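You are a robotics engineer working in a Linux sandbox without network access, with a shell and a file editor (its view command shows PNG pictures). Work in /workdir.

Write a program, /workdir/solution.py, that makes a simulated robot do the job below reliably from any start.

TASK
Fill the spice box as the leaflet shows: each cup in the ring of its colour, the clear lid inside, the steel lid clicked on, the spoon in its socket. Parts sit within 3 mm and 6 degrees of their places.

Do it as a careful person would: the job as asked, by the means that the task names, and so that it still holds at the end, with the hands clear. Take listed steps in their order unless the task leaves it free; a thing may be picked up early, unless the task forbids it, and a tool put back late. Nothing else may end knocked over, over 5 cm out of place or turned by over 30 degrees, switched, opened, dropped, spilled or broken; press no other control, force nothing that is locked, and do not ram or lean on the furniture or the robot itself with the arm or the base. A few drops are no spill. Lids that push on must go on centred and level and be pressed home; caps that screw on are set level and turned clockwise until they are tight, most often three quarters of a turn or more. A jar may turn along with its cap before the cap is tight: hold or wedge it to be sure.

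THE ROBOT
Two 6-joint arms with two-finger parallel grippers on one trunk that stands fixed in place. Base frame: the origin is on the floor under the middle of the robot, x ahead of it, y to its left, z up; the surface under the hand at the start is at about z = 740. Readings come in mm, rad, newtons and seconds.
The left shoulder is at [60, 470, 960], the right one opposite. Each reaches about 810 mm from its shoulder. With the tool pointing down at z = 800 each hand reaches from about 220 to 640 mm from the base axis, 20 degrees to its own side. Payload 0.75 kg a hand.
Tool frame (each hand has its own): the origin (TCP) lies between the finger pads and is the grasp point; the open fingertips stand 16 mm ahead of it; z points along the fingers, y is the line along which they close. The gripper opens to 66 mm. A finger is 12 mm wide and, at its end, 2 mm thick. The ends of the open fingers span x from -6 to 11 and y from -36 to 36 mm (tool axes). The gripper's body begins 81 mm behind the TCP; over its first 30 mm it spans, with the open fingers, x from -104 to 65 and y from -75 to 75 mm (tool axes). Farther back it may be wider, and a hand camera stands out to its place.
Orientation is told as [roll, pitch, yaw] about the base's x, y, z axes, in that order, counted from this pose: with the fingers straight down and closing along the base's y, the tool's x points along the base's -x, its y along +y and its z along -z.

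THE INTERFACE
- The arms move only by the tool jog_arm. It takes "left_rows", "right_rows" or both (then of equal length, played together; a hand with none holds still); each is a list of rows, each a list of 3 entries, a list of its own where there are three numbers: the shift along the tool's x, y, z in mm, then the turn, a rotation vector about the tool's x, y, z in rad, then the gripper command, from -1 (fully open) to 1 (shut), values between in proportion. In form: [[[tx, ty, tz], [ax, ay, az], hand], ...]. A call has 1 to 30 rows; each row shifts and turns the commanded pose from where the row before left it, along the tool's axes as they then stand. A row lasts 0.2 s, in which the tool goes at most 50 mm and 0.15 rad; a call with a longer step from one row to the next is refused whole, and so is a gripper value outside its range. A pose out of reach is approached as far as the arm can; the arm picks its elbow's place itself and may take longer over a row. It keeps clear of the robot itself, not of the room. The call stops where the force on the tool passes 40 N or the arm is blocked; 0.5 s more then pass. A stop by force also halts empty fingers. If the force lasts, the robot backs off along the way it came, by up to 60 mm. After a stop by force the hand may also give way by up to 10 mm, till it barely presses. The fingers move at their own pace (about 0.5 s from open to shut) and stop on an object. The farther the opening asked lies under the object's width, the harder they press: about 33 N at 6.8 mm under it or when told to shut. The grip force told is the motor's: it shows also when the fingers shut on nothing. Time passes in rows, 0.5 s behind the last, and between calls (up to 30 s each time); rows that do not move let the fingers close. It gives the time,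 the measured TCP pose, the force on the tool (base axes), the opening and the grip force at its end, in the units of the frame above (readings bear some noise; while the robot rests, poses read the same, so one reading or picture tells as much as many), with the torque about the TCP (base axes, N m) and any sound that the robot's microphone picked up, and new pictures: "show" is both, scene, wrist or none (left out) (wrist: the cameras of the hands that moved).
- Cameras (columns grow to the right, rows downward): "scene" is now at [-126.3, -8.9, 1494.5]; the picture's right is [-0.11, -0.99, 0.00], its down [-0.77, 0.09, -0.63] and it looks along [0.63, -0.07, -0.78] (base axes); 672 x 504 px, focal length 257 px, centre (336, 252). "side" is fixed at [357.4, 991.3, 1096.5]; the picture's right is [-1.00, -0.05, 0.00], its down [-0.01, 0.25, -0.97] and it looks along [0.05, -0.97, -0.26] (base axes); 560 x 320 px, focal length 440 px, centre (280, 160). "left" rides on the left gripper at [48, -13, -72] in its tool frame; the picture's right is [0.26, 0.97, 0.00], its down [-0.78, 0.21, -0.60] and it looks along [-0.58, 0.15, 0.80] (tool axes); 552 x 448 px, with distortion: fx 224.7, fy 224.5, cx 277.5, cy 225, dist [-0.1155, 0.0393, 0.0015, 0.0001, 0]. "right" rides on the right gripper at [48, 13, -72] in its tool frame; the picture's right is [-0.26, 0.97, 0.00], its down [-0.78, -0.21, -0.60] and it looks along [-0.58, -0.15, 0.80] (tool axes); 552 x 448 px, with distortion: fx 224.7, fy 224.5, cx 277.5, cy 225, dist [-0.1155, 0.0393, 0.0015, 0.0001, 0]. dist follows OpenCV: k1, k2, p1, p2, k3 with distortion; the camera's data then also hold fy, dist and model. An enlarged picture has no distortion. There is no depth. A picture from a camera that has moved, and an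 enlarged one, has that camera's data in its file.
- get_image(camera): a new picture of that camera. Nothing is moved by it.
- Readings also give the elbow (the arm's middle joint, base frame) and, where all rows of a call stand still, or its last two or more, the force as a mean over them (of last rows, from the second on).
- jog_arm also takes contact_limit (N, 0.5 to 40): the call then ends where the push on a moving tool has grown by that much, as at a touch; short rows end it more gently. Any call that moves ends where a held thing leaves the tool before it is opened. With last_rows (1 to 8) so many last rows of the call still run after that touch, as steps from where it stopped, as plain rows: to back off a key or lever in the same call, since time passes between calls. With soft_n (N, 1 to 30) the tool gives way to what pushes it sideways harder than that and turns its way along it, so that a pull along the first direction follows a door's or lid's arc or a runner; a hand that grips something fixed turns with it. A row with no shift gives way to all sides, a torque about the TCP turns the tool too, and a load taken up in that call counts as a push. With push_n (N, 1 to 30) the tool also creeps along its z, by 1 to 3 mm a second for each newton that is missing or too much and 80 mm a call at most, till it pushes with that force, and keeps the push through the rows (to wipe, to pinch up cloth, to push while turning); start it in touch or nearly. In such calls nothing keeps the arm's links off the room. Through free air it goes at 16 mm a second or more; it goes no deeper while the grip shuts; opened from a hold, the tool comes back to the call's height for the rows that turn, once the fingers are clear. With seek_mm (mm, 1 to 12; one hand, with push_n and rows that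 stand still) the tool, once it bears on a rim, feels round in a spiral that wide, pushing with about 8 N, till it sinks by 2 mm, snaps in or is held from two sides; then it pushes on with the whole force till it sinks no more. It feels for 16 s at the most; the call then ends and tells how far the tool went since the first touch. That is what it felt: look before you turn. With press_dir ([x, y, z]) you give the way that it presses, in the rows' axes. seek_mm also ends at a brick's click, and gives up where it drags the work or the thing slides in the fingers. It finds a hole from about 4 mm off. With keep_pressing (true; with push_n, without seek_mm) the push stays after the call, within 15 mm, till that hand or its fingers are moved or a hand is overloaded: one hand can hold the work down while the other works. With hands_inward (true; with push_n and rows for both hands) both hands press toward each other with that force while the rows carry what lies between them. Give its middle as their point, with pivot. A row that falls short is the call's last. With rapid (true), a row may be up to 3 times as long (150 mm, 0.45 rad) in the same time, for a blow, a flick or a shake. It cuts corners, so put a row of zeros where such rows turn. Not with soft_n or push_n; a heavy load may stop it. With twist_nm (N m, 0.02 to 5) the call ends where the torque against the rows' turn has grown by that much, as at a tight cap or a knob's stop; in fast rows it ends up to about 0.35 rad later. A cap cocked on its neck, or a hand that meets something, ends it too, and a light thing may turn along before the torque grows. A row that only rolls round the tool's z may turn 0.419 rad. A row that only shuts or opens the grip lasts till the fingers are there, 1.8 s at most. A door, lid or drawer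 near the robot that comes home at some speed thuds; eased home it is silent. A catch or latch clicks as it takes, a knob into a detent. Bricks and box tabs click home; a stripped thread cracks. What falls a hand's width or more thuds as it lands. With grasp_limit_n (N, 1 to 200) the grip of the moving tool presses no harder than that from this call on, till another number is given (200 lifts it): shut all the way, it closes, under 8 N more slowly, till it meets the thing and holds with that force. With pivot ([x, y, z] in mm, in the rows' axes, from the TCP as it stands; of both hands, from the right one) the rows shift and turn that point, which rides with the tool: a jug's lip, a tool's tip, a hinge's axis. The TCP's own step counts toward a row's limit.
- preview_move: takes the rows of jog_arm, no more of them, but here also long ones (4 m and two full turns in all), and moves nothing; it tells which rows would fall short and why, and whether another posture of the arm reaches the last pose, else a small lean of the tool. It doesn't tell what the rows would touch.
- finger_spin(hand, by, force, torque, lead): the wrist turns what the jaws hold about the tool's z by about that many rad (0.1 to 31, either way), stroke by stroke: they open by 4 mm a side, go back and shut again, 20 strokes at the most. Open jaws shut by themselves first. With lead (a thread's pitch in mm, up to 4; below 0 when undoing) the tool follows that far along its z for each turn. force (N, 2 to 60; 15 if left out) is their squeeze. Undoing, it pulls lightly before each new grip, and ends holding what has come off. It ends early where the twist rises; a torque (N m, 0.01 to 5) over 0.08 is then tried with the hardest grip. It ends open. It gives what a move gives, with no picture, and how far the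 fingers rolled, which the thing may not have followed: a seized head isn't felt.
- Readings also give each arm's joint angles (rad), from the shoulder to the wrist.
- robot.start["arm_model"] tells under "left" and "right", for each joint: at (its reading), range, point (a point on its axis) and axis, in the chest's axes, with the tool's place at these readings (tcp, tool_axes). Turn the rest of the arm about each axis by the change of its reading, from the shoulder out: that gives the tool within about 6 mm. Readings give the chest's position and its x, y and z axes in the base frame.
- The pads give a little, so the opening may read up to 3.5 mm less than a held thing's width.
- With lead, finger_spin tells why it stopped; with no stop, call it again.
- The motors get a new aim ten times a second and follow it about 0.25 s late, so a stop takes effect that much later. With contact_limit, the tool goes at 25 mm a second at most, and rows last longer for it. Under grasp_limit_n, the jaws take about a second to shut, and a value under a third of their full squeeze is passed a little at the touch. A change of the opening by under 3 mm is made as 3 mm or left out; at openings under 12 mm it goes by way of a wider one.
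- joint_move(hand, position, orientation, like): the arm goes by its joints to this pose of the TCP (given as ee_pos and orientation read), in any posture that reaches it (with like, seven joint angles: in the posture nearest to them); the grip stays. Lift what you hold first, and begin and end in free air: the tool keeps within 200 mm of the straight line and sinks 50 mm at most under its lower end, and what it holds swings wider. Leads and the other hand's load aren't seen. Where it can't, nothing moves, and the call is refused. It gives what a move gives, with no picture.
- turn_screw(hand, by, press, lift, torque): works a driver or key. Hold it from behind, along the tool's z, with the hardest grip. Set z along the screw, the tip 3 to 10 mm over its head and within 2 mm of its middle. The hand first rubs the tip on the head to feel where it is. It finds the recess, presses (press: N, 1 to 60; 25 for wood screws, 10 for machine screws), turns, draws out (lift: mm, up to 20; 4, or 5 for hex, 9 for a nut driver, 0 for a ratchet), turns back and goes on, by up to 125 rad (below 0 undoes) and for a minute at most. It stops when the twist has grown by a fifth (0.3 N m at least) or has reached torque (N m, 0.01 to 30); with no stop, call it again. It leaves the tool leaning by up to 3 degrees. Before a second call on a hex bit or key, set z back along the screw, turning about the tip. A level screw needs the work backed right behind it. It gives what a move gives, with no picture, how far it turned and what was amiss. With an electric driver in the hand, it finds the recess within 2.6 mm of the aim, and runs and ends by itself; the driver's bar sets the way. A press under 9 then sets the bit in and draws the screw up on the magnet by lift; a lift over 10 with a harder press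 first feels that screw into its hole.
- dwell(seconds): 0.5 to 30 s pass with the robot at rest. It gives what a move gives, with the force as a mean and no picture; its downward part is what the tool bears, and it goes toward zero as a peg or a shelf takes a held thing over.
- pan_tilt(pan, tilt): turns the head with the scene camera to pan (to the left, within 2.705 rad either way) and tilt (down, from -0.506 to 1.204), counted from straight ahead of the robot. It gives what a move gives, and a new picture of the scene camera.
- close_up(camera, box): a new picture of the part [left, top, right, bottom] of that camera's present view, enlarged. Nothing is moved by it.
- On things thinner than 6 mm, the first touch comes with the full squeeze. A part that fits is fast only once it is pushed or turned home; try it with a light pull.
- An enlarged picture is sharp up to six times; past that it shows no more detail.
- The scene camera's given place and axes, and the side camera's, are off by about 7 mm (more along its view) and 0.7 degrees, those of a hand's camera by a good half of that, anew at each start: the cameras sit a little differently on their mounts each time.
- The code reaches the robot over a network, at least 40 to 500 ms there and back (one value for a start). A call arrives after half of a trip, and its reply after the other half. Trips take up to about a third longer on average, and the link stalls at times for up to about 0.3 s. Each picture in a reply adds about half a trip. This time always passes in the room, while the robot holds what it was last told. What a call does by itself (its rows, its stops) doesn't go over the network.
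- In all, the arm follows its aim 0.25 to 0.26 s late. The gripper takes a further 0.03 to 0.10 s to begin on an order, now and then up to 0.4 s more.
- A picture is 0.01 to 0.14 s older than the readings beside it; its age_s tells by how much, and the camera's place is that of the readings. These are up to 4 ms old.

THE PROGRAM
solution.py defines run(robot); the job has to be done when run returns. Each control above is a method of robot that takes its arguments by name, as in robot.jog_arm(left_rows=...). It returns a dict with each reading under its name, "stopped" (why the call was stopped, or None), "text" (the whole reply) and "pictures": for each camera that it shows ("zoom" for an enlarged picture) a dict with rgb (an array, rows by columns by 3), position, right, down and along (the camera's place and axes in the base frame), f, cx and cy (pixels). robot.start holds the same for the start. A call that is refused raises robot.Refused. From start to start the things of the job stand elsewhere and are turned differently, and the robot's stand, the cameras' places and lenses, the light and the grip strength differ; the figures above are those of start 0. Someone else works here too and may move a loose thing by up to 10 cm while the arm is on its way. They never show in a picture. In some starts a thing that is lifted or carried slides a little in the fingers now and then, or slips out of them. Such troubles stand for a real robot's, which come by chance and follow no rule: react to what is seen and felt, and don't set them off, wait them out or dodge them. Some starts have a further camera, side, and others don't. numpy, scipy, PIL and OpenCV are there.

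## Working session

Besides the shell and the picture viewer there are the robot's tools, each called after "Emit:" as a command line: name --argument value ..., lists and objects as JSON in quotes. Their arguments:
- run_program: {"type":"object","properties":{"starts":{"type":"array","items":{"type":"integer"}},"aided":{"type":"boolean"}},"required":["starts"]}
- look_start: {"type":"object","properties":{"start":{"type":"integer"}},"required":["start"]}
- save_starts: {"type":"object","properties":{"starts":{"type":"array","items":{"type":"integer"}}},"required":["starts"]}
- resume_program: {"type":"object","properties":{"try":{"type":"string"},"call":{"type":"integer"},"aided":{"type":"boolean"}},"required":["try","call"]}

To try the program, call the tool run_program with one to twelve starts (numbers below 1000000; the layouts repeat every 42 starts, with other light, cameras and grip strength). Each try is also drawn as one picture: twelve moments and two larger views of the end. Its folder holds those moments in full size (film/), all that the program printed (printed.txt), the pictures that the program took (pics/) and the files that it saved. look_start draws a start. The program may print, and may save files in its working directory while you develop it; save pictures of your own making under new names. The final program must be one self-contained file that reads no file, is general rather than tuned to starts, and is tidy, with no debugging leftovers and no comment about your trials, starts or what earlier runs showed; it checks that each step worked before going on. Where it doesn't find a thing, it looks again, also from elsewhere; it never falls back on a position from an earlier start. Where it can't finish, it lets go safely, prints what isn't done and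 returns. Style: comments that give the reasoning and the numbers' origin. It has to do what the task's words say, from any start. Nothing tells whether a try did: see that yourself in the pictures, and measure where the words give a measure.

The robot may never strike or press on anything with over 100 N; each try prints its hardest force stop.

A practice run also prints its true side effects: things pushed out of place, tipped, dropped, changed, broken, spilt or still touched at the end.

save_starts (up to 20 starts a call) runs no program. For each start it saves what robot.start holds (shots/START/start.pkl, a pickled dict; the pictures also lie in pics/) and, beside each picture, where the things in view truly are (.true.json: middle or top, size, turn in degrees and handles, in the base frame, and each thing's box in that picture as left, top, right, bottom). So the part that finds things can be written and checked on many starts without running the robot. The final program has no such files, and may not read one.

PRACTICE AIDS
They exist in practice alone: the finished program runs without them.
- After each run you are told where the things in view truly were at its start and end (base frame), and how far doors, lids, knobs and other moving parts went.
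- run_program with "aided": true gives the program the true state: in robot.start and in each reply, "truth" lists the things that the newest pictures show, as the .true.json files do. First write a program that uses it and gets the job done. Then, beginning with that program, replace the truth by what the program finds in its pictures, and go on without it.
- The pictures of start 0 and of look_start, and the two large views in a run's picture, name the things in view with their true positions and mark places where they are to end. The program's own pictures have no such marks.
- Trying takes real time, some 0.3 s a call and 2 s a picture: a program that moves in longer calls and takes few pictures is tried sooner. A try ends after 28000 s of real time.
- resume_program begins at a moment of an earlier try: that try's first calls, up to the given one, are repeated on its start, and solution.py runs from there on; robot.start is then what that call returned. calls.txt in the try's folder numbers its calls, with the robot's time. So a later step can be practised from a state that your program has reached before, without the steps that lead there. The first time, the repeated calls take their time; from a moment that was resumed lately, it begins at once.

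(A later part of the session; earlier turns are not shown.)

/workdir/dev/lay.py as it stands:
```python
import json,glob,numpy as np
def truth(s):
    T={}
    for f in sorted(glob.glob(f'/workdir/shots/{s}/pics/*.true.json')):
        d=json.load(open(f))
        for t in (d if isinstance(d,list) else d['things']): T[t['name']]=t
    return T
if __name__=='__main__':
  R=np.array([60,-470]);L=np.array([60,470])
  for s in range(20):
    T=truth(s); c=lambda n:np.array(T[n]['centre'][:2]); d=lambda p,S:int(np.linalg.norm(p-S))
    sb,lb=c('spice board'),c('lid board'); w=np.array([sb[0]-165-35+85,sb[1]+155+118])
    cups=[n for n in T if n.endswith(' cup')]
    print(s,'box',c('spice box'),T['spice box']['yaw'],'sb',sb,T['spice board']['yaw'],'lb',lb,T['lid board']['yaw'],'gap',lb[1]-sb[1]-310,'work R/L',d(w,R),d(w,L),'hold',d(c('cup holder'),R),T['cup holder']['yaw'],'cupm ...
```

```bash
cd /workdir/dev; cat src/50_survey.py src/60_arm.py
```

```text
# ------------------------------------------------------------------- looking over the table

Find = namedtuple("Find", "merit view seen place spread")


def best_of(scored, n):
    return [T for _, T in sorted(scored, key=lambda pair: -pair[0])[:n]]


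def leaning(tilts, apart):
    """Attitudes at some tilts (degrees), with their axes about `apart` degrees from each other."""
    return [rot_z(a) @ rot_y(tilt * DEG) for tilt in tilts
            for a in np.linspace(0, 2 * np.pi, int(360 * np.sin(tilt * DEG) / apart) + 1, endpoint=False)]


class Survey:
    """One camera's view of the table: known things are checked, missing ones searched for all over."""

    def __init__(self, world, wide):
        self.world, self.wide = world, wide
        # Enlarged three times, a picture from the head covers a whole board and a cup is 35 px wide.
        self.views = [wide] if wide.arm else [world.enlarged(wide, (450, y, TABLE + 20), 3) for y in (-308, 0, 308)]
        for view in self.views:
            bright = view.rgb.sum(2)
            table = np.median(view.rgb[bright > np.percentile(bright, 55)], 0)
            view.colour = np.log((cv2.GaussianBlur(view.rgb, (0, 0), 0.8) + 0.01) / table)

    def view_of(self, p):
        def off_centre(view):
            return abs(view.pixels(apply(inv(self.world.camera(view)), p))[0] - view.size[0] / 2)

        return min(self.views, key=off_centre)

    def confirm(self, thing):
        """Whether a thing is still about where it was; what is covered is taken to be."""
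        world, T = self.world, self.world.at(thing)
        view, slack = self.view_of(T[:3, 3]), thing.spread(4, 1, 0.01, 0.05, T)
        if thing in world.cups and tilt_of(T) < 1 and self.tint(view, thing, T) < 0.25:
            return False
        if thing is world.spoon:
            view, slack = world.enlarged(self.wide, apply(T, thing.middle), 6), thing.play() if thing.parent else slack
        return world.observe(view, thing, slack, news_only=True) is not False

    def tint(self, view, thing, T, shifts=None):
        """How well the picture shows a thing's colours (0 to 1), at T or else at T plus each shift."""
        shape, camera = thing.shape, self.world.camera(view)
        shown = ~shape.hides(shape.spots, apply(inv(T), camera[:3, 3]))
        if shifts is None:
            shifts = np.zeros((1, 1, 3))
            shown &= self.world.in_sight(view, thing, T, shape.spots, camera)
        if shown.sum() < min(4, len(shown)):
            return np.full(len(shifts), 0.4)
        uv = view.pixels(apply(inv(camera), apply(T, shape.spots[shown]) + shifts))
        error = sample(view.colour, uv) - shape.colours[shown]
        # Shade changes the brightness by much more than the hue.
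        shade = error.mean(2, keepdims=True)
        return np.exp(-0.5 * ((shade[..., 0] / 0.3) ** 2 + ((error - shade) ** 2).sum(2) / 0.13 ** 2)).mean(1)

    def metal(self, view, thing, T, shifts):
        """How free of hue (0 to 1) the picture is on the side of a cup that faces the camera."""
        camera = self.world.camera(view)
        side = thing.middle + thing.radius * unit(apply(inv(T), camera[:3, 3]) * [1, 1, 0])
        colour = sample(view.colour, view.pixels(apply(inv(camera), apply(T, side) + shifts)))[:, 0]
        return np.exp(-0.5 * (colour.std(1) / 0.2) ** 2)

    def explain_away(self, view):
        """Keep only thin edges, not shading, and blank those of known things lest they pass for another's."""
        world, camera, free = self.world, self.world.camera(view), np.ones(view.size[::-1], np.float32)
        for thing in world.others():
            C = inv(camera) @ world.at(thing)
            for u, v in view.pixels(apply(C, world.visible(view, thing, C, camera)[0])):
                cv2.circle(free, (round(u), round(v)), 3, 0, -1)
        fine, coarse = (cv2.GaussianBlur(view.field, (0, 0), blur) for blur in (1.3, 3.5))
        view.unexplained = (2.6 * fine - 2.5 * coarse) * cv2.GaussianBlur(free, (0, 0), 1.3)[..., None]

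    def scan(self, thing, T, half=48, step=3, colours=None, view=None):
        """The best match of edges and colours within a square round T: its score and pose."""
        view = view or self.view_of(T[:3, 3])
        C = inv(self.world.camera(view)) @ T
        eye = inv(C)[:3, 3]
        points, along = thing.shape.edges(eye, 4)
        keep = np.ones(len(points), bool)
        for shape, place in [(thing.shape, pose())] + self.world.riders(thing):
            keep &= ~shape.hides(apply(inv(place), points), apply(inv(place), eye))
        keep = np.flatnonzero(keep)[::1 + keep.sum() // 130]
        normal = view.linearised(C, points[keep], along[keep])[1]
        grid = np.arange(-half, half + 0.1, step)
        shifts = np.stack(np.meshgrid(grid, grid, [0]), -1).reshape(-1, 1, 3)
        uv = view.pixels(apply(C, points[keep]) + shifts @ T[:3, :3] @ C[:3, :3].T)
        match = (sample(view.unexplained, uv) * doubled(normal)).sum(2) * view.inside(uv)
        # Edges of each of three directions have to match, or a long straight edge would pass for much.
        group = (np.arctan2(normal[:, 0], normal[:, 1]) * 3 / np.pi).round() % 3
        means = [match[:, group == k].mean(1) for k in range(3) if (group == k).sum() > 4]
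        score = np.sqrt(np.maximum(means, 0)).mean(0) ** 2
        if colours:
            score *= 0.15 + colours(view, thing, T, shifts)
        return score.max(), shifted(T, shifts[score.argmax(), 0])

    def sweep(self, thing, turns, z, ys=(-600, 601), count=3, behind=65, **how):
        """The best few matches over the table, for some orientations and a height of the thing's middle."""
        # The search ends at the leaflet, whose drawings would pass for the real parts.
        far = self.world.back_edge() + behind
        tiles = np.arange(far - 48, (self.world.table_edge or far - 480) - 40, -96)
        found = [self.scan(thing, pose((x, y, z) - R @ thing.middle, R), **how) for R in turns
                 for x in tiles for y in np.arange(*ys, 96)]
        best = []
        for T in best_of(found, len(found)):
            if len(best) < count and all(norm(apply(T - other, thing.middle)) > 25 for other in best):
                best.append(T)
        return best

    def standing(self, thing):
        """Finds of an upright thing. One that can be turned is placed first and turned second."""
        world, z = self.world, TABLE + 6 + thing.height / 2
        if thing in world.boards:
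            ys = (-480, -100) if thing is world.boards[0] else (192, 500)
            return [self.trial(thing, T) for T in self.sweep(thing, [rot_z(a * DEG) for a in range(-15, 16, 3)],
                                                             TABLE, ys, 1, step=4, colours=self.tint)]
        turns = [rot_z(a * DEG) for a in (range(0, 60, 15) if thing is world.holder else [0])]
        rough = self.sweep(thing, turns, z, colours=None if thing in (world.box, world.holder) else self.tint)
        if thing.turns:
            yaws = np.arange(-42, 46, 6) if thing is world.block else np.arange(0, 360, 3)
            rough = [best_of((self.scan(thing, upright(T[:3, 3], a * DEG), 6, 2, self.tint) for a in yaws), 1)[0]
                     for T in rough]
        return [self.trial(thing, T) for T in rough]

    def fallen(self, thing):
        """Finds of a part that lies or leans. A cup may have rolled anywhere; a wide part stays where it fell."""
        world, finds = self.world, []
        if thing in world.cups:
            for T in self.sweep(thing, leaning((30, 60, 90), 25), TABLE + 27, count=12, behind=45, colours=self.metal):
                finds += self.close_look(thing, T, 15)
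                if any(find and find.merit > 0.7 for find in finds):
                    break
        elif thing.radius > 80 and thing.name in world.belief.value:
            finds = self.close_look(thing, world.at(thing), 90)
        return finds

    def close_look(self, thing, T, half):
        """Finds of a part within `half` of T, from many attitudes tried on an enlarged picture."""
        if thing in self.world.cups:
            turns, times, step = leaning(range(0, 91, 15), 14), 6, 1.5
        else:      # the box is not high enough to prop a wide part up by more than 40 degrees
            yaws = yaw_of(T) + (np.arange(-30, 31, 10) * DEG if thing.turns else np.zeros(1))
            turns, times, step = [R @ rot_z(a - yaw_of(R)) for R in leaning(range(0, 41, 8), 8) for a in yaws], 3, 3
        middle = np.minimum(apply(T, thing.middle), [np.inf, np.inf, TABLE + 45])
        view = self.world.enlarged(self.wide, middle, times / 3 if self.wide.arm else times)
        self.explain_away(view)
        scores = (self.scan(thing, pose(middle - R @ thing.middle, R), half, step, view=view) for R in turns)
        return [self.trial(thing, guess, view) for guess in best_of(scores, 12)]

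    def trial(self, thing, T, close=None):
        """Fit a thing at about T, moved along the line of sight to where it would rest: a Find or None.

        A thing that leans is fitted in a close view, and has to match better, as it has more ways to.
        """
        world, middle = self.world, apply(T, thing.middle)
        wide = self.view_of(middle)
        view, camera = close or wide, world.camera(close or wide)
        z, doubt, tilt = world.rest(thing, middle)
        if close:
            doubt, tilt = max(doubt, 4), 0.12
        z += abs(T[2, 2]) * thing.height / 2 + np.sin(tilt_of(T)) * thing.radius
        ray = middle - camera[:3, 3]
        T = shifted(T, ray * (z - middle[2]) / ray[2])
        # Until the head camera is calibrated, the table may seem some 10 mm too near or too far.
        error = np.sqrt(world.belief.cov.diagonal()[world.belief.rows["scene"]])
        along = np.r_[T[:3, :3].T @ ray / ray[2] * (doubt + error[2]), 0, 0, 0]
        prior = thing.spread(4, 0.5, tilt + error[3], 0.08, T, thing.middle) + np.outer(along, along)
        seen = world.match(view, thing, T, inv(camera) @ T, prior)
        if close and seen and seen.share > thing.sure:      # it may have locked on to the wrong one of two rims
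            again = [world.match(view, thing, T, inv(camera) @ T, prior) for _ in range(3)]
            seen = max(filter(None, [seen] + again), key=lambda s: s.share)
        if seen is None or seen.share < thing.sure + (0.17 if close else 0.1):
            return None
        found = camera @ seen.pose
        if thing in world.cups and any(norm(apply(found - world.at(cup), cup.middle)) < 30
                                       for cup in world.others() if cup in world.cups):
            return None
        # Real things have 0.3 to 0.7 of their edges to themselves, and a tint of 0.6 or more.
        own, tint = self.scan(thing, found, 0)[0], self.tint(wide, thing, found)[0]
        if own < 0.15 or tint < 0.3 and tilt_of(found) < 1:      # in a lying cup the spice is too dark to tell
            return None
        merit = seen.share if close else seen.share * own * (0.5 + tint)
        return Find(merit, view, seen, T, thing.spread(30, doubt, 2 * tilt, 0.3, T, thing.middle))

    def hunt(self, things):
        """Search for missing things, first for all of them upright and then in other poses."""
        world = self.world
        for search_for in (self.standing, self.fallen):
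            for thing in [t for t in things if not t.known]:
                for view in self.views:
                    self.explain_away(view)
                finds = [find for find in search_for(thing) if find]
                if finds:
                    best = max(finds, key=lambda find: find.merit)
                    middle = apply(best.place, thing.middle)
                    if search_for == self.standing and thing.base and world.rest(thing, middle)[2] > 0.1:
                        closer = [find for find in self.close_look(thing, best.place, 12) if find]
                        best = max(closer, key=lambda find: find.merit, default=best)
                    world.settle(thing, best.place, best.spread)
                    world.take_in(best.view, thing, best.seen)
                if thing is world.box and finds and world.table_edge is None:
                    world.table_edge = self.table_edge(world.at(thing)[1, 3])

    def table_edge(self, y):
        """The x of the table's front edge, where the bright top gives way to the dark below it."""
        view, xs = self.view_of((300, y, TABLE)), np.arange(130.0, 480)
        grid = np.stack(np.meshgrid(xs, y + np.arange(-100, 101, 10), [TABLE]), -1)[:, :, 0]
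        uv = view.pixels(apply(inv(self.world.camera(view)), grid))
        lit = np.median(sample(view.colour, uv).mean(2) > -0.45, 0)
        return xs[np.argmax(np.convolve(lit, np.ones(15), "valid") == 15)]

# -------------------------------------------------------------------------------------- arms

class Arm:
    """One arm, steered by where its hand truly is.

    A joint comes to rest off its command by its sag, plus or minus its friction according to the way
    it last moved. Both are added to the command beforehand, and learnt anew from each free move.
    """

    def __init__(self, world, side):
        self.world, self.robot, self.name, self.mount = world, world.robot, side, side + " camera"
        self.parent, self.known = None, True      # as for a Thing, since things ride on a hand
        self.held, self.grip = None, -1.0
        self.take(self.robot.start)
        self.aim = self.read
        self.told_mount = inv(self.read) @ View(self.robot.start["pictures"][side]).told
        world.belief.put(self.mount, self.told_mount, [3, 3, 4, 0.4 * DEG, 0.4 * DEG, 0.4 * DEG])
        self.forget_offsets()
        # Sag and friction a joint as measured with an empty hand, and how much they are to be trusted.
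        self.lag = 1e-3 * np.array([[0, -18, -7, 0, -3, 0], [4.5, 13, 9, 2, 2, 6]]).T
        self.lag_cov = 1e-6 * np.array([np.diag([a * a, b * b])
                                        for a, b in zip((3, 10, 7, 3, 5, 3), (2, 4, 4, 2, 2, 3))])

    def forget_offsets(self):
        self.world.belief.put(self.name, np.zeros(6), np.full(6, 1.6 * DEG))
        self.calibrated, self.misses = False, 0

    def take(self, reply):
        self.reply, self.read = reply, read_pose(reply, self.name)
        self.q, self.opening = joints(self.name, self.read), reply[self.name + "_width"]
        self.world.heard += "".join(line for line in reply["text"].splitlines() if line.startswith("heard"))

    @property
    def here(self):
        return self.world.at(self)

    def reading_for(self, T):
        """The joint readings at which the hand truly is at T."""
        return joints(self.name, T) - self.world.belief.value[self.name]

    def bearing(self, force, point):
        """How far past their place the joints have to be sent for a point on the hand to exert a force.

        A command that just lies deeper would also push sideways, the joints being unequally soft.
        """
        ends = [apply(forward(self.name, self.q + 1e-4 * d), point) for d in np.eye(6)]
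        return (ends - apply(forward(self.name, self.q), point)) / 1e-4 @ force / 1000 / STIFFNESS

    def jump(self, T):
        """Go by the joints to a pose as it is read; for free air only."""
        turned = Rotation.from_matrix(T[:3, :3] @ DOWN).as_euler("xyz")
        self.take(self.robot.joint_move(hand=self.name, position=T[:3, 3].tolist(), orientation=turned.tolist()))
        self.aim = T

    def send(self, poses):
        """Command a run of poses. Returns why the robot stopped on the way, or None."""
        rows = []
        for T in poses:
            d = between(self.aim, T)
            # A row may take 50 mm and 0.15 rad.
            n = int(max(norm(d[:3]) / 48, norm(d[3:]) / 0.145)) + 1
            for step in [nudged(self.aim, d * (k + 1) / n) for k in range(n)]:
                row, self.aim = between(self.aim, step), step
                rows.append([row[:3].tolist(), row[3:].tolist(), self.grip])
        for k in range(0, len(rows), 30):
            self.take(self.robot.jog_arm(**{self.name + "_rows": rows[k:k + 30]}))
            if self.reply["stopped"]:
                self.aim = self.read      # after a stop the robot goes on from where the hand is
                return self.reply["stopped"]
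        return None

    def ask_opening(self, width):
        """The fingers go to this width along with the next move."""
        self.grip = float(np.clip(1 - width / 33, -1, 1))

    def set_opening(self, width):
        self.ask_opening(width)
        self.send([self.aim])

    def path(self, start, goal, step):
        """Poses on the straight way. The hand turns about the vertical, so what it holds stays level."""
        D = goal[:3, :3] @ start[:3, :3].T
        q0, q1 = joints(self.name, start), joints(self.name, goal)
        # Of the two ways round, take the one on which the last joint does not run into its stop.
        twist = q1[0] - q0[0] - (q1[5] - q0[5])
        twist += wrap(yaw_of(D) - twist)
        rest = turn_of(start[:3, :3].T @ rot_z(-twist) @ goal[:3, :3])
        shift = goal[:3, 3] - start[:3, 3]
        n = int(max(norm(shift) / step, (abs(twist) + norm(rest)) / 0.11)) + 1
        poses = []
        for s in np.arange(1, n + 1) / n:
            T = pose(start[:3, 3] + s * shift, rot_z(s * twist) @ start[:3, :3] @ turn(s * rest))
            w = wrist_of(self.name, T)
            over = norm(w[:2]) - np.sqrt(max(STRETCH ** 2 - w[2] ** 2, 0))
            poses.append(shifted(T, -max(over, 0) * unit(w * [1, 1, 0])))
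        return poses

    def go(self, *goals, step=28, extra=None):
        """Move through some poses, `step` a row. Returns why the robot stopped on the way, or None.

        A move that ends in touch is given `extra`, joint angles to add for the force that it is to exert.
        """
        start = last = self.here
        poses, q, sense, travel = [], self.q, np.zeros(6), 0.0
        for goal in goals:
            for T in self.path(last, goal, step):
                change = self.reading_for(T) + (0 if extra is None else extra) - q
                q, travel = q + change, travel + norm(change)
                sense = np.clip(sense + change / 0.0006, -1, 1)
                poses.append(forward(self.name, q + self.lag[:, 0] + sense * self.lag[:, 1]))
            last = goal
        stopped = self.send(poses + poses[-1:])
        length = norm(between(start, last) / [300, 300, 300, 2, 2, 2])
        self.world.belief.loosen(self.name, np.full(6, DRIFT * np.sqrt(length)))
        if extra is None and not stopped:
            self.learn(joints(self.name, self.aim) - self.q, sense, travel)
        return stopped

    def learn(self, lag, sense, travel):
        for j, wander in enumerate((1, 4, 4, 1.5, 2, 1.5)):
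            self.lag_cov[j] += np.diag([1, 0.3]) * (wander * 1e-3) ** 2 * (2 * travel + 0.02)
            if abs(sense[j]) > 0.99:      # a joint that stood still tells nothing
                H = np.array([1, sense[j]])
                gain = self.lag_cov[j] @ H / (H @ self.lag_cov[j] @ H + 0.0008 ** 2)
                self.lag[j] += gain * (lag[j] - H @ self.lag[j])
                self.lag_cov[j] -= np.outer(gain, H @ self.lag_cov[j])

    def move(self, *goals, **how):
        """A move on which a stop means trouble."""
        stopped = self.go(*goals, **how)
        if stopped:
            raise Trouble(stopped.split(";")[0])

    def miss(self, goal, point=(0, 0, 0)):
        """How far a point that rides with the hand is from where it would be with the hand at `goal`."""
        return apply(self.here, point) - apply(goal, point)

    def arrive(self, goal, across=1.2, height=1.5, point=(0, 0, 0), tries=5, step=15):
        """Move, and correct until one or more points are within the tolerances; the joints stick and slip.

        Returns how far to the side they are left.
        """
        while True:
            miss = np.atleast_2d(self.miss(goal, point))
            aside, turned = norm(miss[:, :2], axis=1).max(), norm(between(self.here, goal)[3:])
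            if aside < across and np.abs(miss[:, 2]).max() < height and turned < 0.025 or not tries:
                return aside
            self.move(goal, step=step)
            tries -= 1
```

```bash
cd /workdir/dev; cat src/70_plan.py debug.py; cat ed.py
```

```text
# ---------------------------------------------------------------------------------- planning

# The fingers toe in, so they bear near their tips; this is the middle of that patch in the tool's axes.
PINCH = np.array([2.5, 0.0, 11.0])
YAWS = np.arange(0, 360, 15) * DEG
# Leaning the hand is what lets it reach past 590 mm; beyond some 45 degrees its body meets the table.
LEANS = np.array([0, 10, 18, 25, 31, 37, 44, -10, -20, -30, -37, -44]) * DEG


def pinching(point, yaw, lean, deeper=0.0):
    R = tool_axes(yaw, lean)
    return pose(point - R @ (PINCH - deeper * UP), R)


def above(T, height):
    """Back from a grasp: upward, but square to the line along which the fingers close."""
    return shifted(T, height * unit(UP - T[2, 1] * T[:3, 1]))


def hand_points(opening):
    """Points on the fingers, and on the rest of the hand: knuckles, rail, camera and bracket."""
    tips = [p for hand in (-1, 1) for z in (16, 10, 4, -4, -12, -22, -32) for p in finger_section(opening, z, hand)]
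    out = opening / 2 + 28
    body = (brick((-25, 3, 31), (-out, -opening / 2, opening / 2, out), (-42,))
            + brick((-25, 0, 25), np.linspace(-75, 75, 9), (-81,))
            + brick((45, 62), np.linspace(-32, 32, 5), (-62,)) + brick((72,), np.linspace(-32, 32, 5), (-80,))
            + brick((-106, -80, -55), np.linspace(-30, 30, 4), (-98,)))
    return np.array(tips), np.array(body)


# How a kind of thing is taken: poses of the hand in its axes, what the shut fingers read, how wide they
# open for it, how far above the grasp the hand has to be for the fingertips to clear it, how much
# room it needs below it on the way in case it slides in the fingers, and how far it can turn in them.
Handling = namedtuple("Handling", "grasps width opening clear droop twist", defaults=[0.0])
# Which hand takes a thing how, with the fingers how wide, and the poses at which it may leave it.
Plan = namedtuple("Plan", "price arm grasp opening goals")


def round_grasps(height):
    return [pinching(height * UP, yaw, lean) for yaw in YAWS for lean in LEANS]


# A cup is held 11 mm under its rim, so that the fingertips stay above the holder's plate. One that
# has fallen over has its -x side up, and can also be taken from there.
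CUP_HOLD = Handling(round_grasps(32) + [pinching(26 * UP, flip, lean * DEG * np.cos(flip), 4)
                                        for flip in (0, np.pi) for lean in range(52, 125, 8)], 40.5, 56, 26, 14)
# The holder is held by the web between its middle ring and an outer one, the tips well under the plate.
# Being held off its middle, it can droop by 20 degrees, which is 38 mm at its far edge.
HOLDER_HOLD = Handling([pinching(centre / 2 + 10.5 * UP, np.arctan2(centre[1], centre[0]) + flip, lean)
                        for centre in list(RINGS.values())[1:] for flip in (-np.pi / 2, np.pi / 2) for lean in LEANS],
                       12.6, 30, 22, 45, 0.04)
CLEAR_LID_HOLD = Handling(round_grasps(12.5), 18.9, 40, 22, 24)
STEEL_LID_HOLD = Handling(round_grasps(41), 24.9, 46, 22, 24)
# The spoon is held across the faces of its bowl, which fixes the way that the bowl looks.
SPOON_HOLD = Handling([pinching(70 * UP, flip, lean) for flip in (-np.pi / 2, np.pi / 2) for lean in LEANS],
                      4.5, 26, 26, 14, 0.008)
# Among the cups there is room for the fingers to open by 3.5 mm a side.
LOOSE = 7.0
SHOVE_OPENING = 50.0


class Planner:
    """Chooses hand, grasp and way by reach, joint limits and clearance."""

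    def __init__(self, world):
        self.world = world
        self.hold = {cup: CUP_HOLD for cup in world.cups}
        self.hold.update({world.holder: HOLDER_HOLD, world.clear_lid: CLEAR_LID_HOLD,
                          world.steel_lid: STEEL_LID_HOLD, world.spoon: SPOON_HOLD})

    def solids(self, things, poses=None):
        """Upright tubes (x, y, radius, top, bore) that cover some things; only the box has a bore."""
        rows = [np.zeros(5)]
        for thing, T in zip(things, poses or map(self.world.at, things)):
            lean = np.sin(tilt_of(T))
            for x, y, r, height in thing.solids:
                middle = apply(T, (x, y, height / 2))
                top = middle[2] + abs(T[2, 2]) * height / 2 + r * lean
                rows.append([middle[0], middle[1], r + lean * min(height / 2, 9), top, BOX_IN if r == BOX_OUT else -r])
        return np.array(rows)

    def clearance(self, points, solids):
        x, y, r, top, bore = solids.T
        away = np.hypot(points[:, :1] - x, points[:, 1:2] - y)
        beside, over = np.maximum(away - r, bore - away), points[:, 2:] - top
        return np.where((beside > 0) & (over > 0), np.hypot(beside, over), np.maximum(beside, over)).min()

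    def reach_cost(self, arm, T):
        """The price of working at T and 45 mm above it; infinite if the arm cannot."""
        stretch = max(norm(wrist_of(arm.name, shifted(T, z * UP))) for z in (0, 45))
        if stretch > STRETCH - 2:
            return np.inf
        q = arm.reading_for(T)
        # Limits from the arm model, less a margin; the wrist must not be straight either.
        if q[1] > 1.18 or q[2] > 2.85 or abs(q[3]) > 1.4 or not 0.4 < q[4] < 2.1 or abs(q[5]) > 2.85:
            return np.inf
        return (max(stretch - 520, 0) / 30) ** 2 + (q[5] / 2) ** 2 + (np.arccos(-T[2, 2]) / (18 * DEG)) ** 2

    def judge(self, arm, thing, opening, skip=()):
        """A function that prices the hand's pose T with the thing at a given place."""
        tips, body = hand_points(opening)
        solids, prices = self.solids(self.world.others(thing, *skip)), {}
        leaflet = self.world.back_edge() + 55

        def price(T, place):
            key = np.round(T * 20).astype(int).tobytes()
            if key not in prices:
                prices[key] = self.reach_cost(arm, T)
                if prices[key] < np.inf:
                    fine, coarse = apply(T, tips), apply(T, body)
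                    own = self.solids([thing], [place])
                    room = min(self.clearance(fine, solids), self.clearance(coarse, np.r_[solids, own]) - 5,
                               coarse[:, 2].min() - TABLE - 18, fine[:, 2].min() - TABLE + 3,
                               leaflet - max(fine[:, 0].max(), coarse[:, 0].max()))
                    prices[key] += 25 / room if room > 1 else np.inf
            return prices[key]

        return price

    def placing(self, arm, thing, grasps, goals):
        """For each grasp, the price and the pose of the goal that suits it best."""
        price = self.judge(arm, thing, self.hold[thing].width + LOOSE)
        # A cup that is let go on the edge of its foot has to rock upright by itself, which costs extra.
        extra = [4.0 * (0.2 < tilt_of(goal) < 1) for goal in goals]
        return [min(((price(goal @ G, goal) + more, goal) for goal, more in zip(goals, extra)), key=lambda o: o[0])
                for G in grasps]

    def carry(self, thing, start, goals, arm=None):
        """The best Plan for bringing a thing from `start` to one of the goals, or None.

        With an arm given, that hand is over the thing already and should not swing round for a small gain.
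        """
        hold = self.hold[thing]
        for opening in (hold.opening, hold.width + LOOSE):
            plans = []
            for hand in [arm] if arm else self.world.arms.values():
                price = self.judge(hand, thing, opening)
                taking = [(cost, G) for G in hold.grasps if (cost := price(start @ G, start)) < np.inf]
                for (cost, G), (more, _) in zip(taking, self.placing(hand, thing, [G for _, G in taking], goals)):
                    swing = 1.5 * norm(between(hand.here, start @ G)[3:]) if arm else 0
                    if more < np.inf:
                        plans.append(Plan(cost + more + swing, hand, G, opening, goals))
            if plans:
                return min(plans, key=lambda plan: plan.price)
        return None

    def free_spots(self, thing, keep_clear=()):
        """Level places for a thing, 40 mm apart; first those that have room round them and are near it."""
        world, r = self.world, thing.radius
        solids = self.solids(world.others(thing))
        solids[:, 3:] = [9999, -999]
        right, left = (world.at(board)[1, 3] for board in world.boards)
        spots = []
        for x in np.arange(world.table_edge + r + 30, world.back_edge() - r, 15):
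            for y in np.arange(right - BOARD_HALF[1], left + BOARD_HALF[1], 15):
                p = np.array([x, y, TABLE])
                depth = world.inside_boards(p)
                room = min([self.clearance(p[None], solids)] + [norm(p[:2] - c[:2]) - far for c, far in keep_clear]) - r
                if room > 12 and (depth > max(thing.base, min(r, 40)) + 8 or depth < -r - 12):
                    p[2] += BOARD_TOP * (depth > 0)
                    spots.append((400 / min(room, 60) + norm(p - world.at(thing)[:3, 3]) / 60, p))
        apart = []
        for _, p in sorted(spots, key=lambda spot: spot[0]):
            if all(norm(p - other) > 40 for other in apart):
                apart.append(p)
        return apart

    def standing(self, thing, p):
        """The poses in which a thing may be let go so as to stand at p, in groups that come to the same."""
        if thing.turns:
            return [[upright(p, yaw)] for yaw in YAWS[::2]]
        poses = [upright(p, yaw) for yaw in YAWS]
        if thing in self.world.cups and tilt_of(self.world.at(thing)) > 30 * DEG:
            # A cup tips over only past 40 degrees, so from 20 it rocks upright. That spares the hand some lean.
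            edge = np.array([CUP_FOOT, 0, 0])
            poses += [T @ pose(edge, rot_y(20 * DEG)) @ pose(-edge) for T in poses]
        return [poses]

    def lying(self, thing, p):
        return [[pose(p + thing.radius * UP, rot_z(yaw) @ rot_y(np.pi / 2)) @ pose(-thing.middle)] for yaw in YAWS[::2]]

    def by_way_of(self, thing, goals, keep_clear=()):
        """A Plan to set a thing down at a free spot from which it can go on to its goals, or None.

        A fallen cup that cannot be stood up from where it is gets laid down in a better direction first.
        """
        start, spots = self.world.at(thing), self.free_spots(thing, keep_clear)[:30]
        for ways in [self.standing] + [self.lying] * (thing in self.world.cups):
            best = None
            for rank, p in enumerate(spots):
                if best and rank > best.price / 3:
                    break
                for there in ways(thing, p):
                    first = self.carry(thing, start, there)
                    onward = goals if ways == self.standing else self.standing(thing, p)[0]
                    second = first and self.carry(thing, there[0], onward)
                    if second and (best is None or first.price + second.price + rank < best.price):
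                        best = first._replace(price=first.price + second.price + rank)
            if best:
                return best
        return None

    def way(self, arm, goal):
        """Poses up, across and down to a goal, no higher than it takes to clear all that stands there."""
        start, points = arm.here, np.vstack(hand_points(arm.opening))
        if norm((goal - start)[:2, 3]) < 15 and norm(between(start, goal)[3:]) < 0.15:
            return [goal]
        if arm.held:
            outline = [around(z * UP, arm.held.radius, 16) for z in (0, arm.held.solids[0][3])]
            points = np.vstack([points, apply(self.world.belief.value[arm.held.name], np.vstack(outline))])
        solids = self.solids(self.world.others(arm.held))
        room = self.hold[arm.held].droop if arm.held else 14
        for z in max(start[2, 3], goal[2, 3]) + np.arange(0, 200, 10):
            a, b = (shifted(T, (z - T[2, 3]) * UP) for T in (start, goal))
            swept = np.vstack([apply(T, points) for T in arm.path(a, b, 15)])
            # A cup or the box may have been moved into the way unseen, so stay above those everywhere.
            if swept[:, 2].min() > TABLE + BOX_TOP + room - 3 and self.clearance(swept, solids) > room - 3:
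                break
        return [a, b, goal]

    # Sliding the box.

    def beyond_reach(self, p):
        """How much too far out a place is for the box.

        Within these distances of the shoulders a lean of 25 degrees takes the right hand to the farthest
        ring and the left hand to the middle.
        """
        return max(norm((p - SHOULDER["right"])[:2]) - 605, norm((p - SHOULDER["left"])[:2]) - 640, 0)

    def workplace(self):
        """The nearest place for the box that both arms reach, on the bare table between the boards."""
        world, here = self.world, self.world.at(self.world.box)
        outline = np.r_[around((0, 0, 0), BOX_OUT + 8, 24), around(SOCKET_Y * here[:3, 1], 18, 8)]
        places = [np.array([x, y, TABLE]) for x in world.table_edge + BOX_OUT + np.arange(10, 250, 5)
                  for y in np.arange(-100, 150, 4)]
        places = [p for p in places if world.inside_boards(p + outline).max() < 0]
        return min(places, key=lambda p: 10 * self.beyond_reach(p) + norm(p - here[:3, 3]), default=here[:3, 3])

    def shove(self, target, only=None):
        """How to slide the box to a target: the arm, and the poses at which its fingers begin and end.

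        Two open fingers side by side keep the round box between them. They draw it by the inside of its
        wall, as deep as what is in it allows, or push it by the outside.
        """
        world, box, here = self.world, self.world.box, self.world.at(self.world.box)
        shift = (target - here[:3, 3]) * [1, 1, 0]
        way, tips = unit(shift), hand_points(SHOVE_OPENING)[0]
        load = [thing for thing in world.others() if box in world.chain(thing)]
        solids, options = self.solids(load), []
        for arm in [only] if only else world.arms.values():
            price = self.judge(arm, box, SHOVE_OPENING, skip=load)
            for back, depth in ((0, 30), (0, 20), (0, 12), (0, 3), (150, 25)):
                for flip in (0, np.pi):
                    for lean in LEANS:
                        T = pinching(here[:3, 3] - back * way + (BOX_TOP - depth) * UP,
                                     np.arctan2(way[1], way[0]) + flip, lean)
                        free = next(s for s in range(300) if self.clearance(apply(T, tips) + s * way, solids) < 0 or s > 250)
                        first, last = shifted(T, (free - 14) * way), shifted(T, free * way + shift)
                        if 20 < free < 150:
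                            cost = price(first, here) + self.reach_cost(arm, last) + 60 / depth + 2 * (not arm.calibrated)
                            options.append((cost, arm, first, last))
        cost, *best = min(options, key=lambda o: o[0], default=[np.inf])
        if cost == np.inf:
            raise Trouble("no hand can get at the box to slide it")
        return best

# ===== development aids =====
import pickle, time, traceback, os
np.set_printoptions(precision=1, suppress=True, linewidth=200)
LOG=open('log.txt','w'); REC=[]; CUR={'t':0,'n':0,'truth':{},'seen':[],'used':None}
NM={'box':'spice box','holder':'cup holder','steel lid':'spice box lid','clear lid':'clear inner lid','spoon':'spice spoon','right board':'spice board','left board':'lid board','mustard':'mustard seed cup','chilli':'chilli powder cup','spoon block':'-'}
MID={'box':(0,-13,28),'holder':(0,0,10),'steel lid':(0,0,25),'clear lid':(0,0,10.5),'spoon':(0,0,41.5),'right board':(0,0,15),'left board':(0,0,4)}
_print=print
def note(*a):
    LOG.write(f"[{CUR['t']:.0f}] "+' '.join(f'{x:.2f}' if isinstance(x,float) else str(x) for x in a)+'\n'); LOG.flush()
def print(*a): note(*a); _print(f"[{CUR['t']:.0f}]",*[str(x)[:110] if 'Traceback' not in str(x) else x for x in a])
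class Spy:
    def __init__(s,r): s.r=r; s.start=r.start; s.Refused=r.Refused
    def __getattr__(s,n):
        f=getattr(s.r,n)
        def g(**k):
            r=f(**k); CUR['calls']=CUR.get('calls',0)+1
            if r.get('pictures') and r.get('truth'): CUR['truth']={t['name']:t for t in r['truth']}; CUR.setdefault('alltruth',{}).update(CUR['truth'])
            return r
        return g
def terr(w,t):
    tr=CUR['truth'].get(NM.get(t.name,t.name+' cup'))
    if not tr: return ''
    T=w.at(t); e=apply(T,MID.get(t.name,(0,0,21.5)))-tr['centre']
    return f"T{np.array(tr['centre']).astype(int)}e{e.round().astype(int)}"+(f"y{wrap(yaw_of(T)-(tr['yaw']+90)*DEG)/DEG:.0f}@{tr['yaw']+90:.0f}" if t.turns else '')+(f"t{tilt_of(T)/DEG:.0f}/{tr['tilt']}" if tr['tilt']>2 or tilt_of(T)>.05 else '')
_take=Arm.take
def take(self,reply):
    _take(self,reply); CUR['t']=reply['t']
    REC.append(('read',reply['t'],self.name,self.read,getattr(self,'aim',None),self.opening,reply[self.name+'_ft_force']))
    for l in reply['text'].split('\n'):
        if 'heard' in l.lower(): note('SOUND',l)
    if reply['stopped']: note('STOP',self.name,reply['stopped'][:90],self.read[:3,3],'call',CUR.get('calls'))
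Arm.take=take
_pic=World.picture
def picture(self,arm=None,box=None):
    flush(self); v=_pic(self,arm,box); CUR['n']+=1; v.n=CUR['n']; v.marks=[]; v.words=[]; CUR.setdefault('views',[]).append(v); return v
World.picture=picture
def flush(w,all=False):
    keep=[]
    for v in CUR.get('views',[]):
        if v.arm is None and not all: keep.append(v); continue
        im=(v.rgb[...,::-1]**0.75*255).astype(np.uint8)
        for uv,ok in v.marks:
            for u in np.round(uv).astype(int): im[np.clip(u[1],0,im.shape[0]-1),np.clip(u[0],0,im.shape[1]-1)]=(0,255,0) if ok else (0,0,255)
        cv2.putText(im,f"{v.n} "+' '.join(v.words)[:70],(2,12),0,0.42,(0,255,255),1)
        cv2.imwrite(f'v{v.n:03d}.jpg',im,[1,88])
    CUR['views']=keep
_match=World.match
def match(self,view,thing,place,e,p):
    r=_match(self,view,thing,place,e,p); CUR['seen'].append(r); return r
World.match=match
_ti=World.take_in
def take_in(self,view,thing,seen): CUR['used']=seen; _ti(self,view,thing,seen)
World.take_in=take_in
_obs=World.observe
def observe(self,view,thing,slack=None,news_only=False):
    CUR['seen']=[]; CUR['used']=None; exp,pri=self.belief.predict(*self.model(view,thing)); place=self.at(thing)
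    r=_obs(self,view,thing,slack,news_only); S=[s for s in CUR['seen'] if s]
    if not S:
        if view.arm: note(f"v{view.n}",view.arm.name[0],thing.name,'unseen')
        return r
    s=CUR['used'] or S[0]
    P=self.visible(view,thing,s.pose,place@inv(s.pose))[0]; view.marks.append((view.pixels(apply(s.pose,P)),r)); view.words.append(f'{thing.name[:5]}{s.share*100:.0f}')
    d=between(exp,s.pose); d=np.r_[place[:3,:3]@d[:3],place[:3,:3]@d[3:]/DEG]
    if view.arm or not r or s is not S[0]: note(f"v{view.n}",view.arm.name[0] if view.arm else 's',thing.name,'HELD' if isinstance(thing.parent,Arm) else '',r,'/'.join(f'{x.share:.2f}' for x in S),'MOVED' if s is not S[0] else '',len(P),d,terr(self,thing))
    if r: REC.append(('see',CUR['t'],view.n,view.arm and view.arm.name,view.arm and view.arm.q.copy(),view.told,thing.name,getattr(thing.parent,'name',None),view.arm and view.arm.held and view.arm.held.name,tuple(s),self.at(thing)))
    return r
World.observe=observe
_trial=Survey.trial
def trial(self,thing,T,loose=None):
    f=_trial(self,thing,T,loose)
    if f and (CUR.get('old') or loose): X=self.world.camera(f.view)@f.seen.pose; note('  find',thing.name,'loose' if loose else '',float(f.merit),float(f.seen.share),apply(X,thing.middle),tilt_of(X)/DEG)
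    return f
Survey.trial=trial
def wrapj(name):
    f=getattr(Job,name)
    def g(self,*a,**k):
        if name!='calibrate' or not a[0].calibrated: note('>',name,*[x.name for x in a if hasattr(x,'name')],'call',CUR.get('calls'))
        REC.append(('step',CUR['t'],name,[x.name for x in a if hasattr(x,'name')])); return f(self,*a,**k)
    setattr(Job,name,g)
for n in('calibrate','pick','set_down','insert','slide_box','recover'): wrapj(n)
_ov=Job.overview
def ov(self):
    _ov(self); w=self.world; flush(w,True); CUR['truth']=CUR.get('alltruth',{})
    now={t.name:w.at(t)[:3,3] if t.known else None for t in w.things}; old=CUR.get('old',{}); CUR['old']=now
    note('survey',*[f"{t.name}:{'?' if now[t.name] is None else np.round(now[t.name]).astype(int)}"+(f'y{yaw_of(w.at(t))/DEG:.0f}' if t.turns and t.known else '')+(f't{tilt_of(w.at(t))/DEG:.0f}' if t.known and tilt_of(w.at(t))>.05 else '')+(terr(w,t) if old and t.name in w.belief.value else '') for t in w.things if now[t.name] is None or old.get(t.name) is None or norm(now[t.name]-old[t.name])>6])
Job.overview=ov
def verdict(job):
    job.robot.get_image(camera='scene'); T=CUR['truth']
    if 'spice box' not in T: return
    b=T['spice box']; B=upright(b['centre'],(b['yaw']+90)*DEG)@pose((0,13,-28)); out=[]
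    for t,s in job.seats.items():
        tr=T.get(NM.get(t.name,t.name+' cup')) or CUR['alltruth'][NM.get(t.name,t.name+' cup')]
        want=B@(job.seats[job.world.holder].pose if s.parent is job.world.holder else pose())@s.pose; e=tr['centre']-apply(want,MID.get(t.name,(0,0,21.5)))
        y=wrap((tr['yaw']-b['yaw'])*DEG)/DEG if t.turns else 0
        if NM.get(t.name,t.name+' cup') in T or t.parent is not s.parent: out.append(f"{t.name[:4]}{norm(e):.0f}"+(f'y{y:.0f}' if t.turns else '')+(f"t{tr['tilt']}" if tr['tilt']>1 else ''))
    print('END',' '.join(out))
_run=run
def run(robot):
    _init=Job.__init__
    def init(self,r): _init(self,r); CUR['job']=self
    Job.__init__=init; t0=time.time()
    try: _run(Spy(robot))
    except Exception: print(traceback.format_exc()[-700:])
    w=CUR['job'].world; flush(w,True); verdict(CUR['job'])
    for s,a in w.arms.items(): note(s,'offsets',w.belief.value[s]/DEG,'mount',between(a.told_mount,w.belief.value[a.mount])[:3])
    pickle.dump((REC,w.belief.value,{s:a.told_mount for s,a in w.arms.items()}),open('rec.pkl','wb')); note('real s',time.time()-t0)
class F:
    def __init__(s,n): s.p='/workdir/dev/src/'+n+'.py' if n[0].isdigit() else '/workdir/dev/'+n; s.s=open(s.p).read()
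    def rep(s,a,b,n=1):
        assert a in s.s, a
        assert n==0 or s.s.count(a)==n, (s.s.count(a),a)
        s.s=s.s.replace(a,b); open(s.p,'w').write(s.s); return s
    def between(s,a,b,new):
        i=s.s.index(a); j=s.s.index(b,i); s.s=s.s[:i]+new+s.s[j:]; open(s.p,'w').write(s.s); return s
```

```bash
cd /workdir; ls; ls -d */ | head -3; d=$(ls -d tr*/ runs*/ 2>/dev/null | head -1); echo $d; ls $d | tail -40 | tr '\n' ' '; echo; grep -h "Trouble" $d/01[3-9]*/log.txt | sed 's/^\[[0-9]*\] //' | sort | uniq -c | sort -rn; grep -c review $d/01[69]*/log.txt | grep -v ':0'; grep -h review $d/01[69]*/log.txt; cat dev/x_spoon.py dev/rp.py; sed -n 1,40p dev/lib.py; cat dev/t_surv.py
```

```text
dev
pics
runs
shots
solution.py
start0
dev/
pics/
runs/
runs/
014_start4 015_start0 015_start12 015_start13 015_start16 015_start2 015_start4 015_start5 015_start9 016_start42 016_start45 016_start46 016_start47 016_start50 016_start51 016_start52 016_start53 016_start56 016_start59 016_start60 016_start61 017_start52 018_start1 018_start15 018_start43 018_start48 018_start49 018_start57 018_start6 018_start7 019_start1 019_start101 019_start15 019_start48 019_start57 019_start6 019_start7 019_start84 019_start92 019_start94 
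     21 Trouble: the right hand does not see the spoon where it should be.
     16 Trouble: the fingers shut to 0 mm on the spoon.
      6 Trouble: the spoon does not sit in its place.
      5 Trouble: the left hand does not recognise the things under it.
      4 Trouble: no hand can bring the cumin nearer to its place.
      3 Trouble: the right hand does not see the box where it should be.
      3 Trouble: the mustard does not sit in its place.
      3 Trouble: as the spoon sits in the fingers, it cannot be put down there.
      2 Trouble: the right hand does not see the fennel where it should be.
      2 Trouble: the fennel does not sit in its place.
      2 Trouble: stopped in row 5 (left hand): the held thing left the tool.
      1 Trouble: the spoon is nowhere to be seen.
      1 Trouble: the spoon does not go down into its place.
      1 Trouble: the right hand does not see the salt where it should be.
      1 Trouble: the right hand does not see the mustard where it should be.
      1 Trouble: the left hand does not see the steel lid where it should be.
      1 Trouble: the left hand does not see the box where it should be.
      1 Trouble: the hand does not get the chilli over its place.
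      1 Trouble: the fingers shut to 32 mm on the mustard.
      1 Trouble: the cumin does not sit in its place.
      1 Trouble: the box is not where it was.
      1 Trouble: stopped in row 6 (right hand): the held thing left the tool.
      1 Trouble: stopped in row 5 (right hand): the held thing left the tool.
      1 Trouble: stopped in row 4 (left hand): the held thing left the tool.
      1 Trouble: stopped in row 10 (right hand): the force on the tool passed its limit at 40 N (the readings are from after the stop).
      1 Trouble: seen from near by, the spoon cannot be taken as planned.
      1 Trouble: as the mustard sits in the fingers, it cannot be put down there.
      1 Trouble: as the holder sits in the fingers, it cannot be put down there.
runs//016_start50/log.txt:1
runs//016_start52/log.txt:1
[245] review holder True [-10.1  -1.1  12.7]
[146] review holder True [ 8.4 10.3 33.6]
Job.unseated=lambda self:[t for t in [self.world.spoon] if t.parent is not self.world.box]
# rebuild a world from a run's final belief
from lib import *
G=load(99); G['note']=lambda *a:None; globals().update(G)
np.set_printoptions(precision=1,suppress=True,linewidth=180)
def world(run):
    R,val,mounts=pickle.load(open(f'../runs/{run}/rec.pkl','rb'))
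    class Rb: start=pickle.load(open(f"../shots/{int(run.split('start')[1])%42}/start.pkl",'rb'))
    j=Job(Rb); w=j.world
    for k,v in val.items(): w.belief.put(k,v,np.ones(6)*1e-3)
    for s,a in w.arms.items(): a.told_mount=mounts[s]
    for t in w.things: t.known=t.name in val
    return j,w,R
def view(w,run,n,arm=None,opening=66):
    v=View(pic(run,n),arm)
    if arm: arm.q=joints(arm.name,v.told@inv(arm.told_mount)); arm.opening=opening
    return v
import glob,pickle,sys,time
def load(upto=99):
    g={}
    for f in sorted(glob.glob('/workdir/dev/src/*.py')):
        if int(f.split('/')[-1][:2])<=upto: exec(compile(open(f).read(),f,'exec'),g)
    return g
import json,numpy as np
from PIL import Image
def pic(run,n):
    f=sorted(glob.glob(f'/workdir/runs/{run}/pics/*.png')); f=[x for x in f if not x.split('/')[-1].startswith('000')][n]
    d=json.load(open(f.replace('.png','.json'))); d['rgb']=np.array(Image.open(f).convert('RGB')); return d
def rec(run): return pickle.load(open(f'/workdir/runs/{run}/rec.pkl','rb'))[0]
from lib import *
G=load(60); globals().update(G)
import lay
NM={'box':'spice box','holder':'cup holder','steel lid':'spice box lid','clear lid':'clear inner lid','spoon block':'spice spoon','right board':'spice board','left board':'lid board','mustard':'mustard seed cup','chilli':'chilli powder cup'}
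class Fake:
    def __init__(s,tiles,full): s.t=tiles; s.k=0; s.full=View(full)
    def close_up(s,camera,box):
        s.k+=1
        if s.k<=3: return {'pictures':{'zoom':s.t[s.k-1]}}
        m=(np.array(box[:2])+box[2:])/2; d=np.r_[(m-s.full.centre)/s.full.focal,1]
        return {'pictures':{'zoom':min(s.t,key=lambda p:abs(View(p).pixels(inv(View(p).told)[:3,:3]@s.full.told[:3,:3]@d*900)[0]-336))}}
def data(s):
    if isinstance(s,int): d=pickle.load(open(f'../runs/008_start{s}/data.pkl','rb')); return [d['R'],d['R'],d['L']],d['full']
    return [pic(s,k) for k in (1,2,3)],pic(s,0)
_m=World.match; LOG=[]; ST={}
_tr=Survey.trial
def match(self,view,thing,place,e,p): r=_m(self,view,thing,place,e,p); ST['r']=(view,r); return r
World.match=match
def trial(self,thing,T,loose=None):
    f=_tr(self,thing,T,loose); view,r=ST['r']; r=f.seen if f else r
    if r:
        X=self.world.camera(view)@r.pose; l=(thing,r.share,apply(X,thing.middle),float(self.tint(self.view_of(X[:3,3]),thing,X)[0]),self.scan(thing,X,0,1)[0],tilt_of(X)/DEG,loose)
        if (l[3]>.25 or loose) and l[4]>.12: LOG.append(l)
    return f
Survey.trial=trial
if __name__=='__main__':
  for s in sys.argv[1:]:
    s=int(s) if s.isdigit() else s; T=lay.truth(s if isinstance(s,int) else int(s.split('start')[1])%42); t0=time.time(); LOG.clear()
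    tiles,full=data(s); w=World(Fake(tiles,full)); wide=View(full); wide.arm=None; w.belief.put('shake',pose(),np.ones(6)*1e-4); sv=Survey(w,wide)
    sv.hunt(w.things[:-1])
    t1=time.time(); out=[]
    for t in w.things[:-1]:
        tr=T[NM.get(t.name,t.name+' cup')]; L=[l for l in LOG if l[0] is t]
        good=[l for l in L if norm(l[2][:2]-tr['centre'][:2])<30]; bad=[l for l in L if not any(l is g for g in good)]
        f=lambda L:(lambda l:f'{l[1]*100:.0f}/{l[3]*100:.0f}/{l[4]*100:.0f}'+('L' if l[6] else ''))(max(L,key=lambda l:l[1])) if L else '-'
        o=f'{t.name[:4]} {f(good)} x{f(bad)}'
        if not t.known: o+=' MISSING'
        else:
            X=w.at(t); e=apply(X,(0,-13,28) if t is w.box else t.middle)-tr['centre']
            if norm(e[:2])>22: o+=f' WRONG {e.round()}'
            if t.turns and abs(wrap(yaw_of(X)-(tr['yaw']+90)*DEG))>.07: o+=f" YAW{wrap(yaw_of(X)-(tr['yaw']+90)*DEG)/DEG:.0f}"
            if tilt_of(X)>.06 or tr['tilt']>3: o+=f" t{tilt_of(X)/DEG:.0f}/{tr['tilt']}"
            if not sv.confirm(t): o+=' UNCONF'
        out.append(o)
    print(s,'|'.join(out),f'{t1-t0:.0f}s',flush=True)
```

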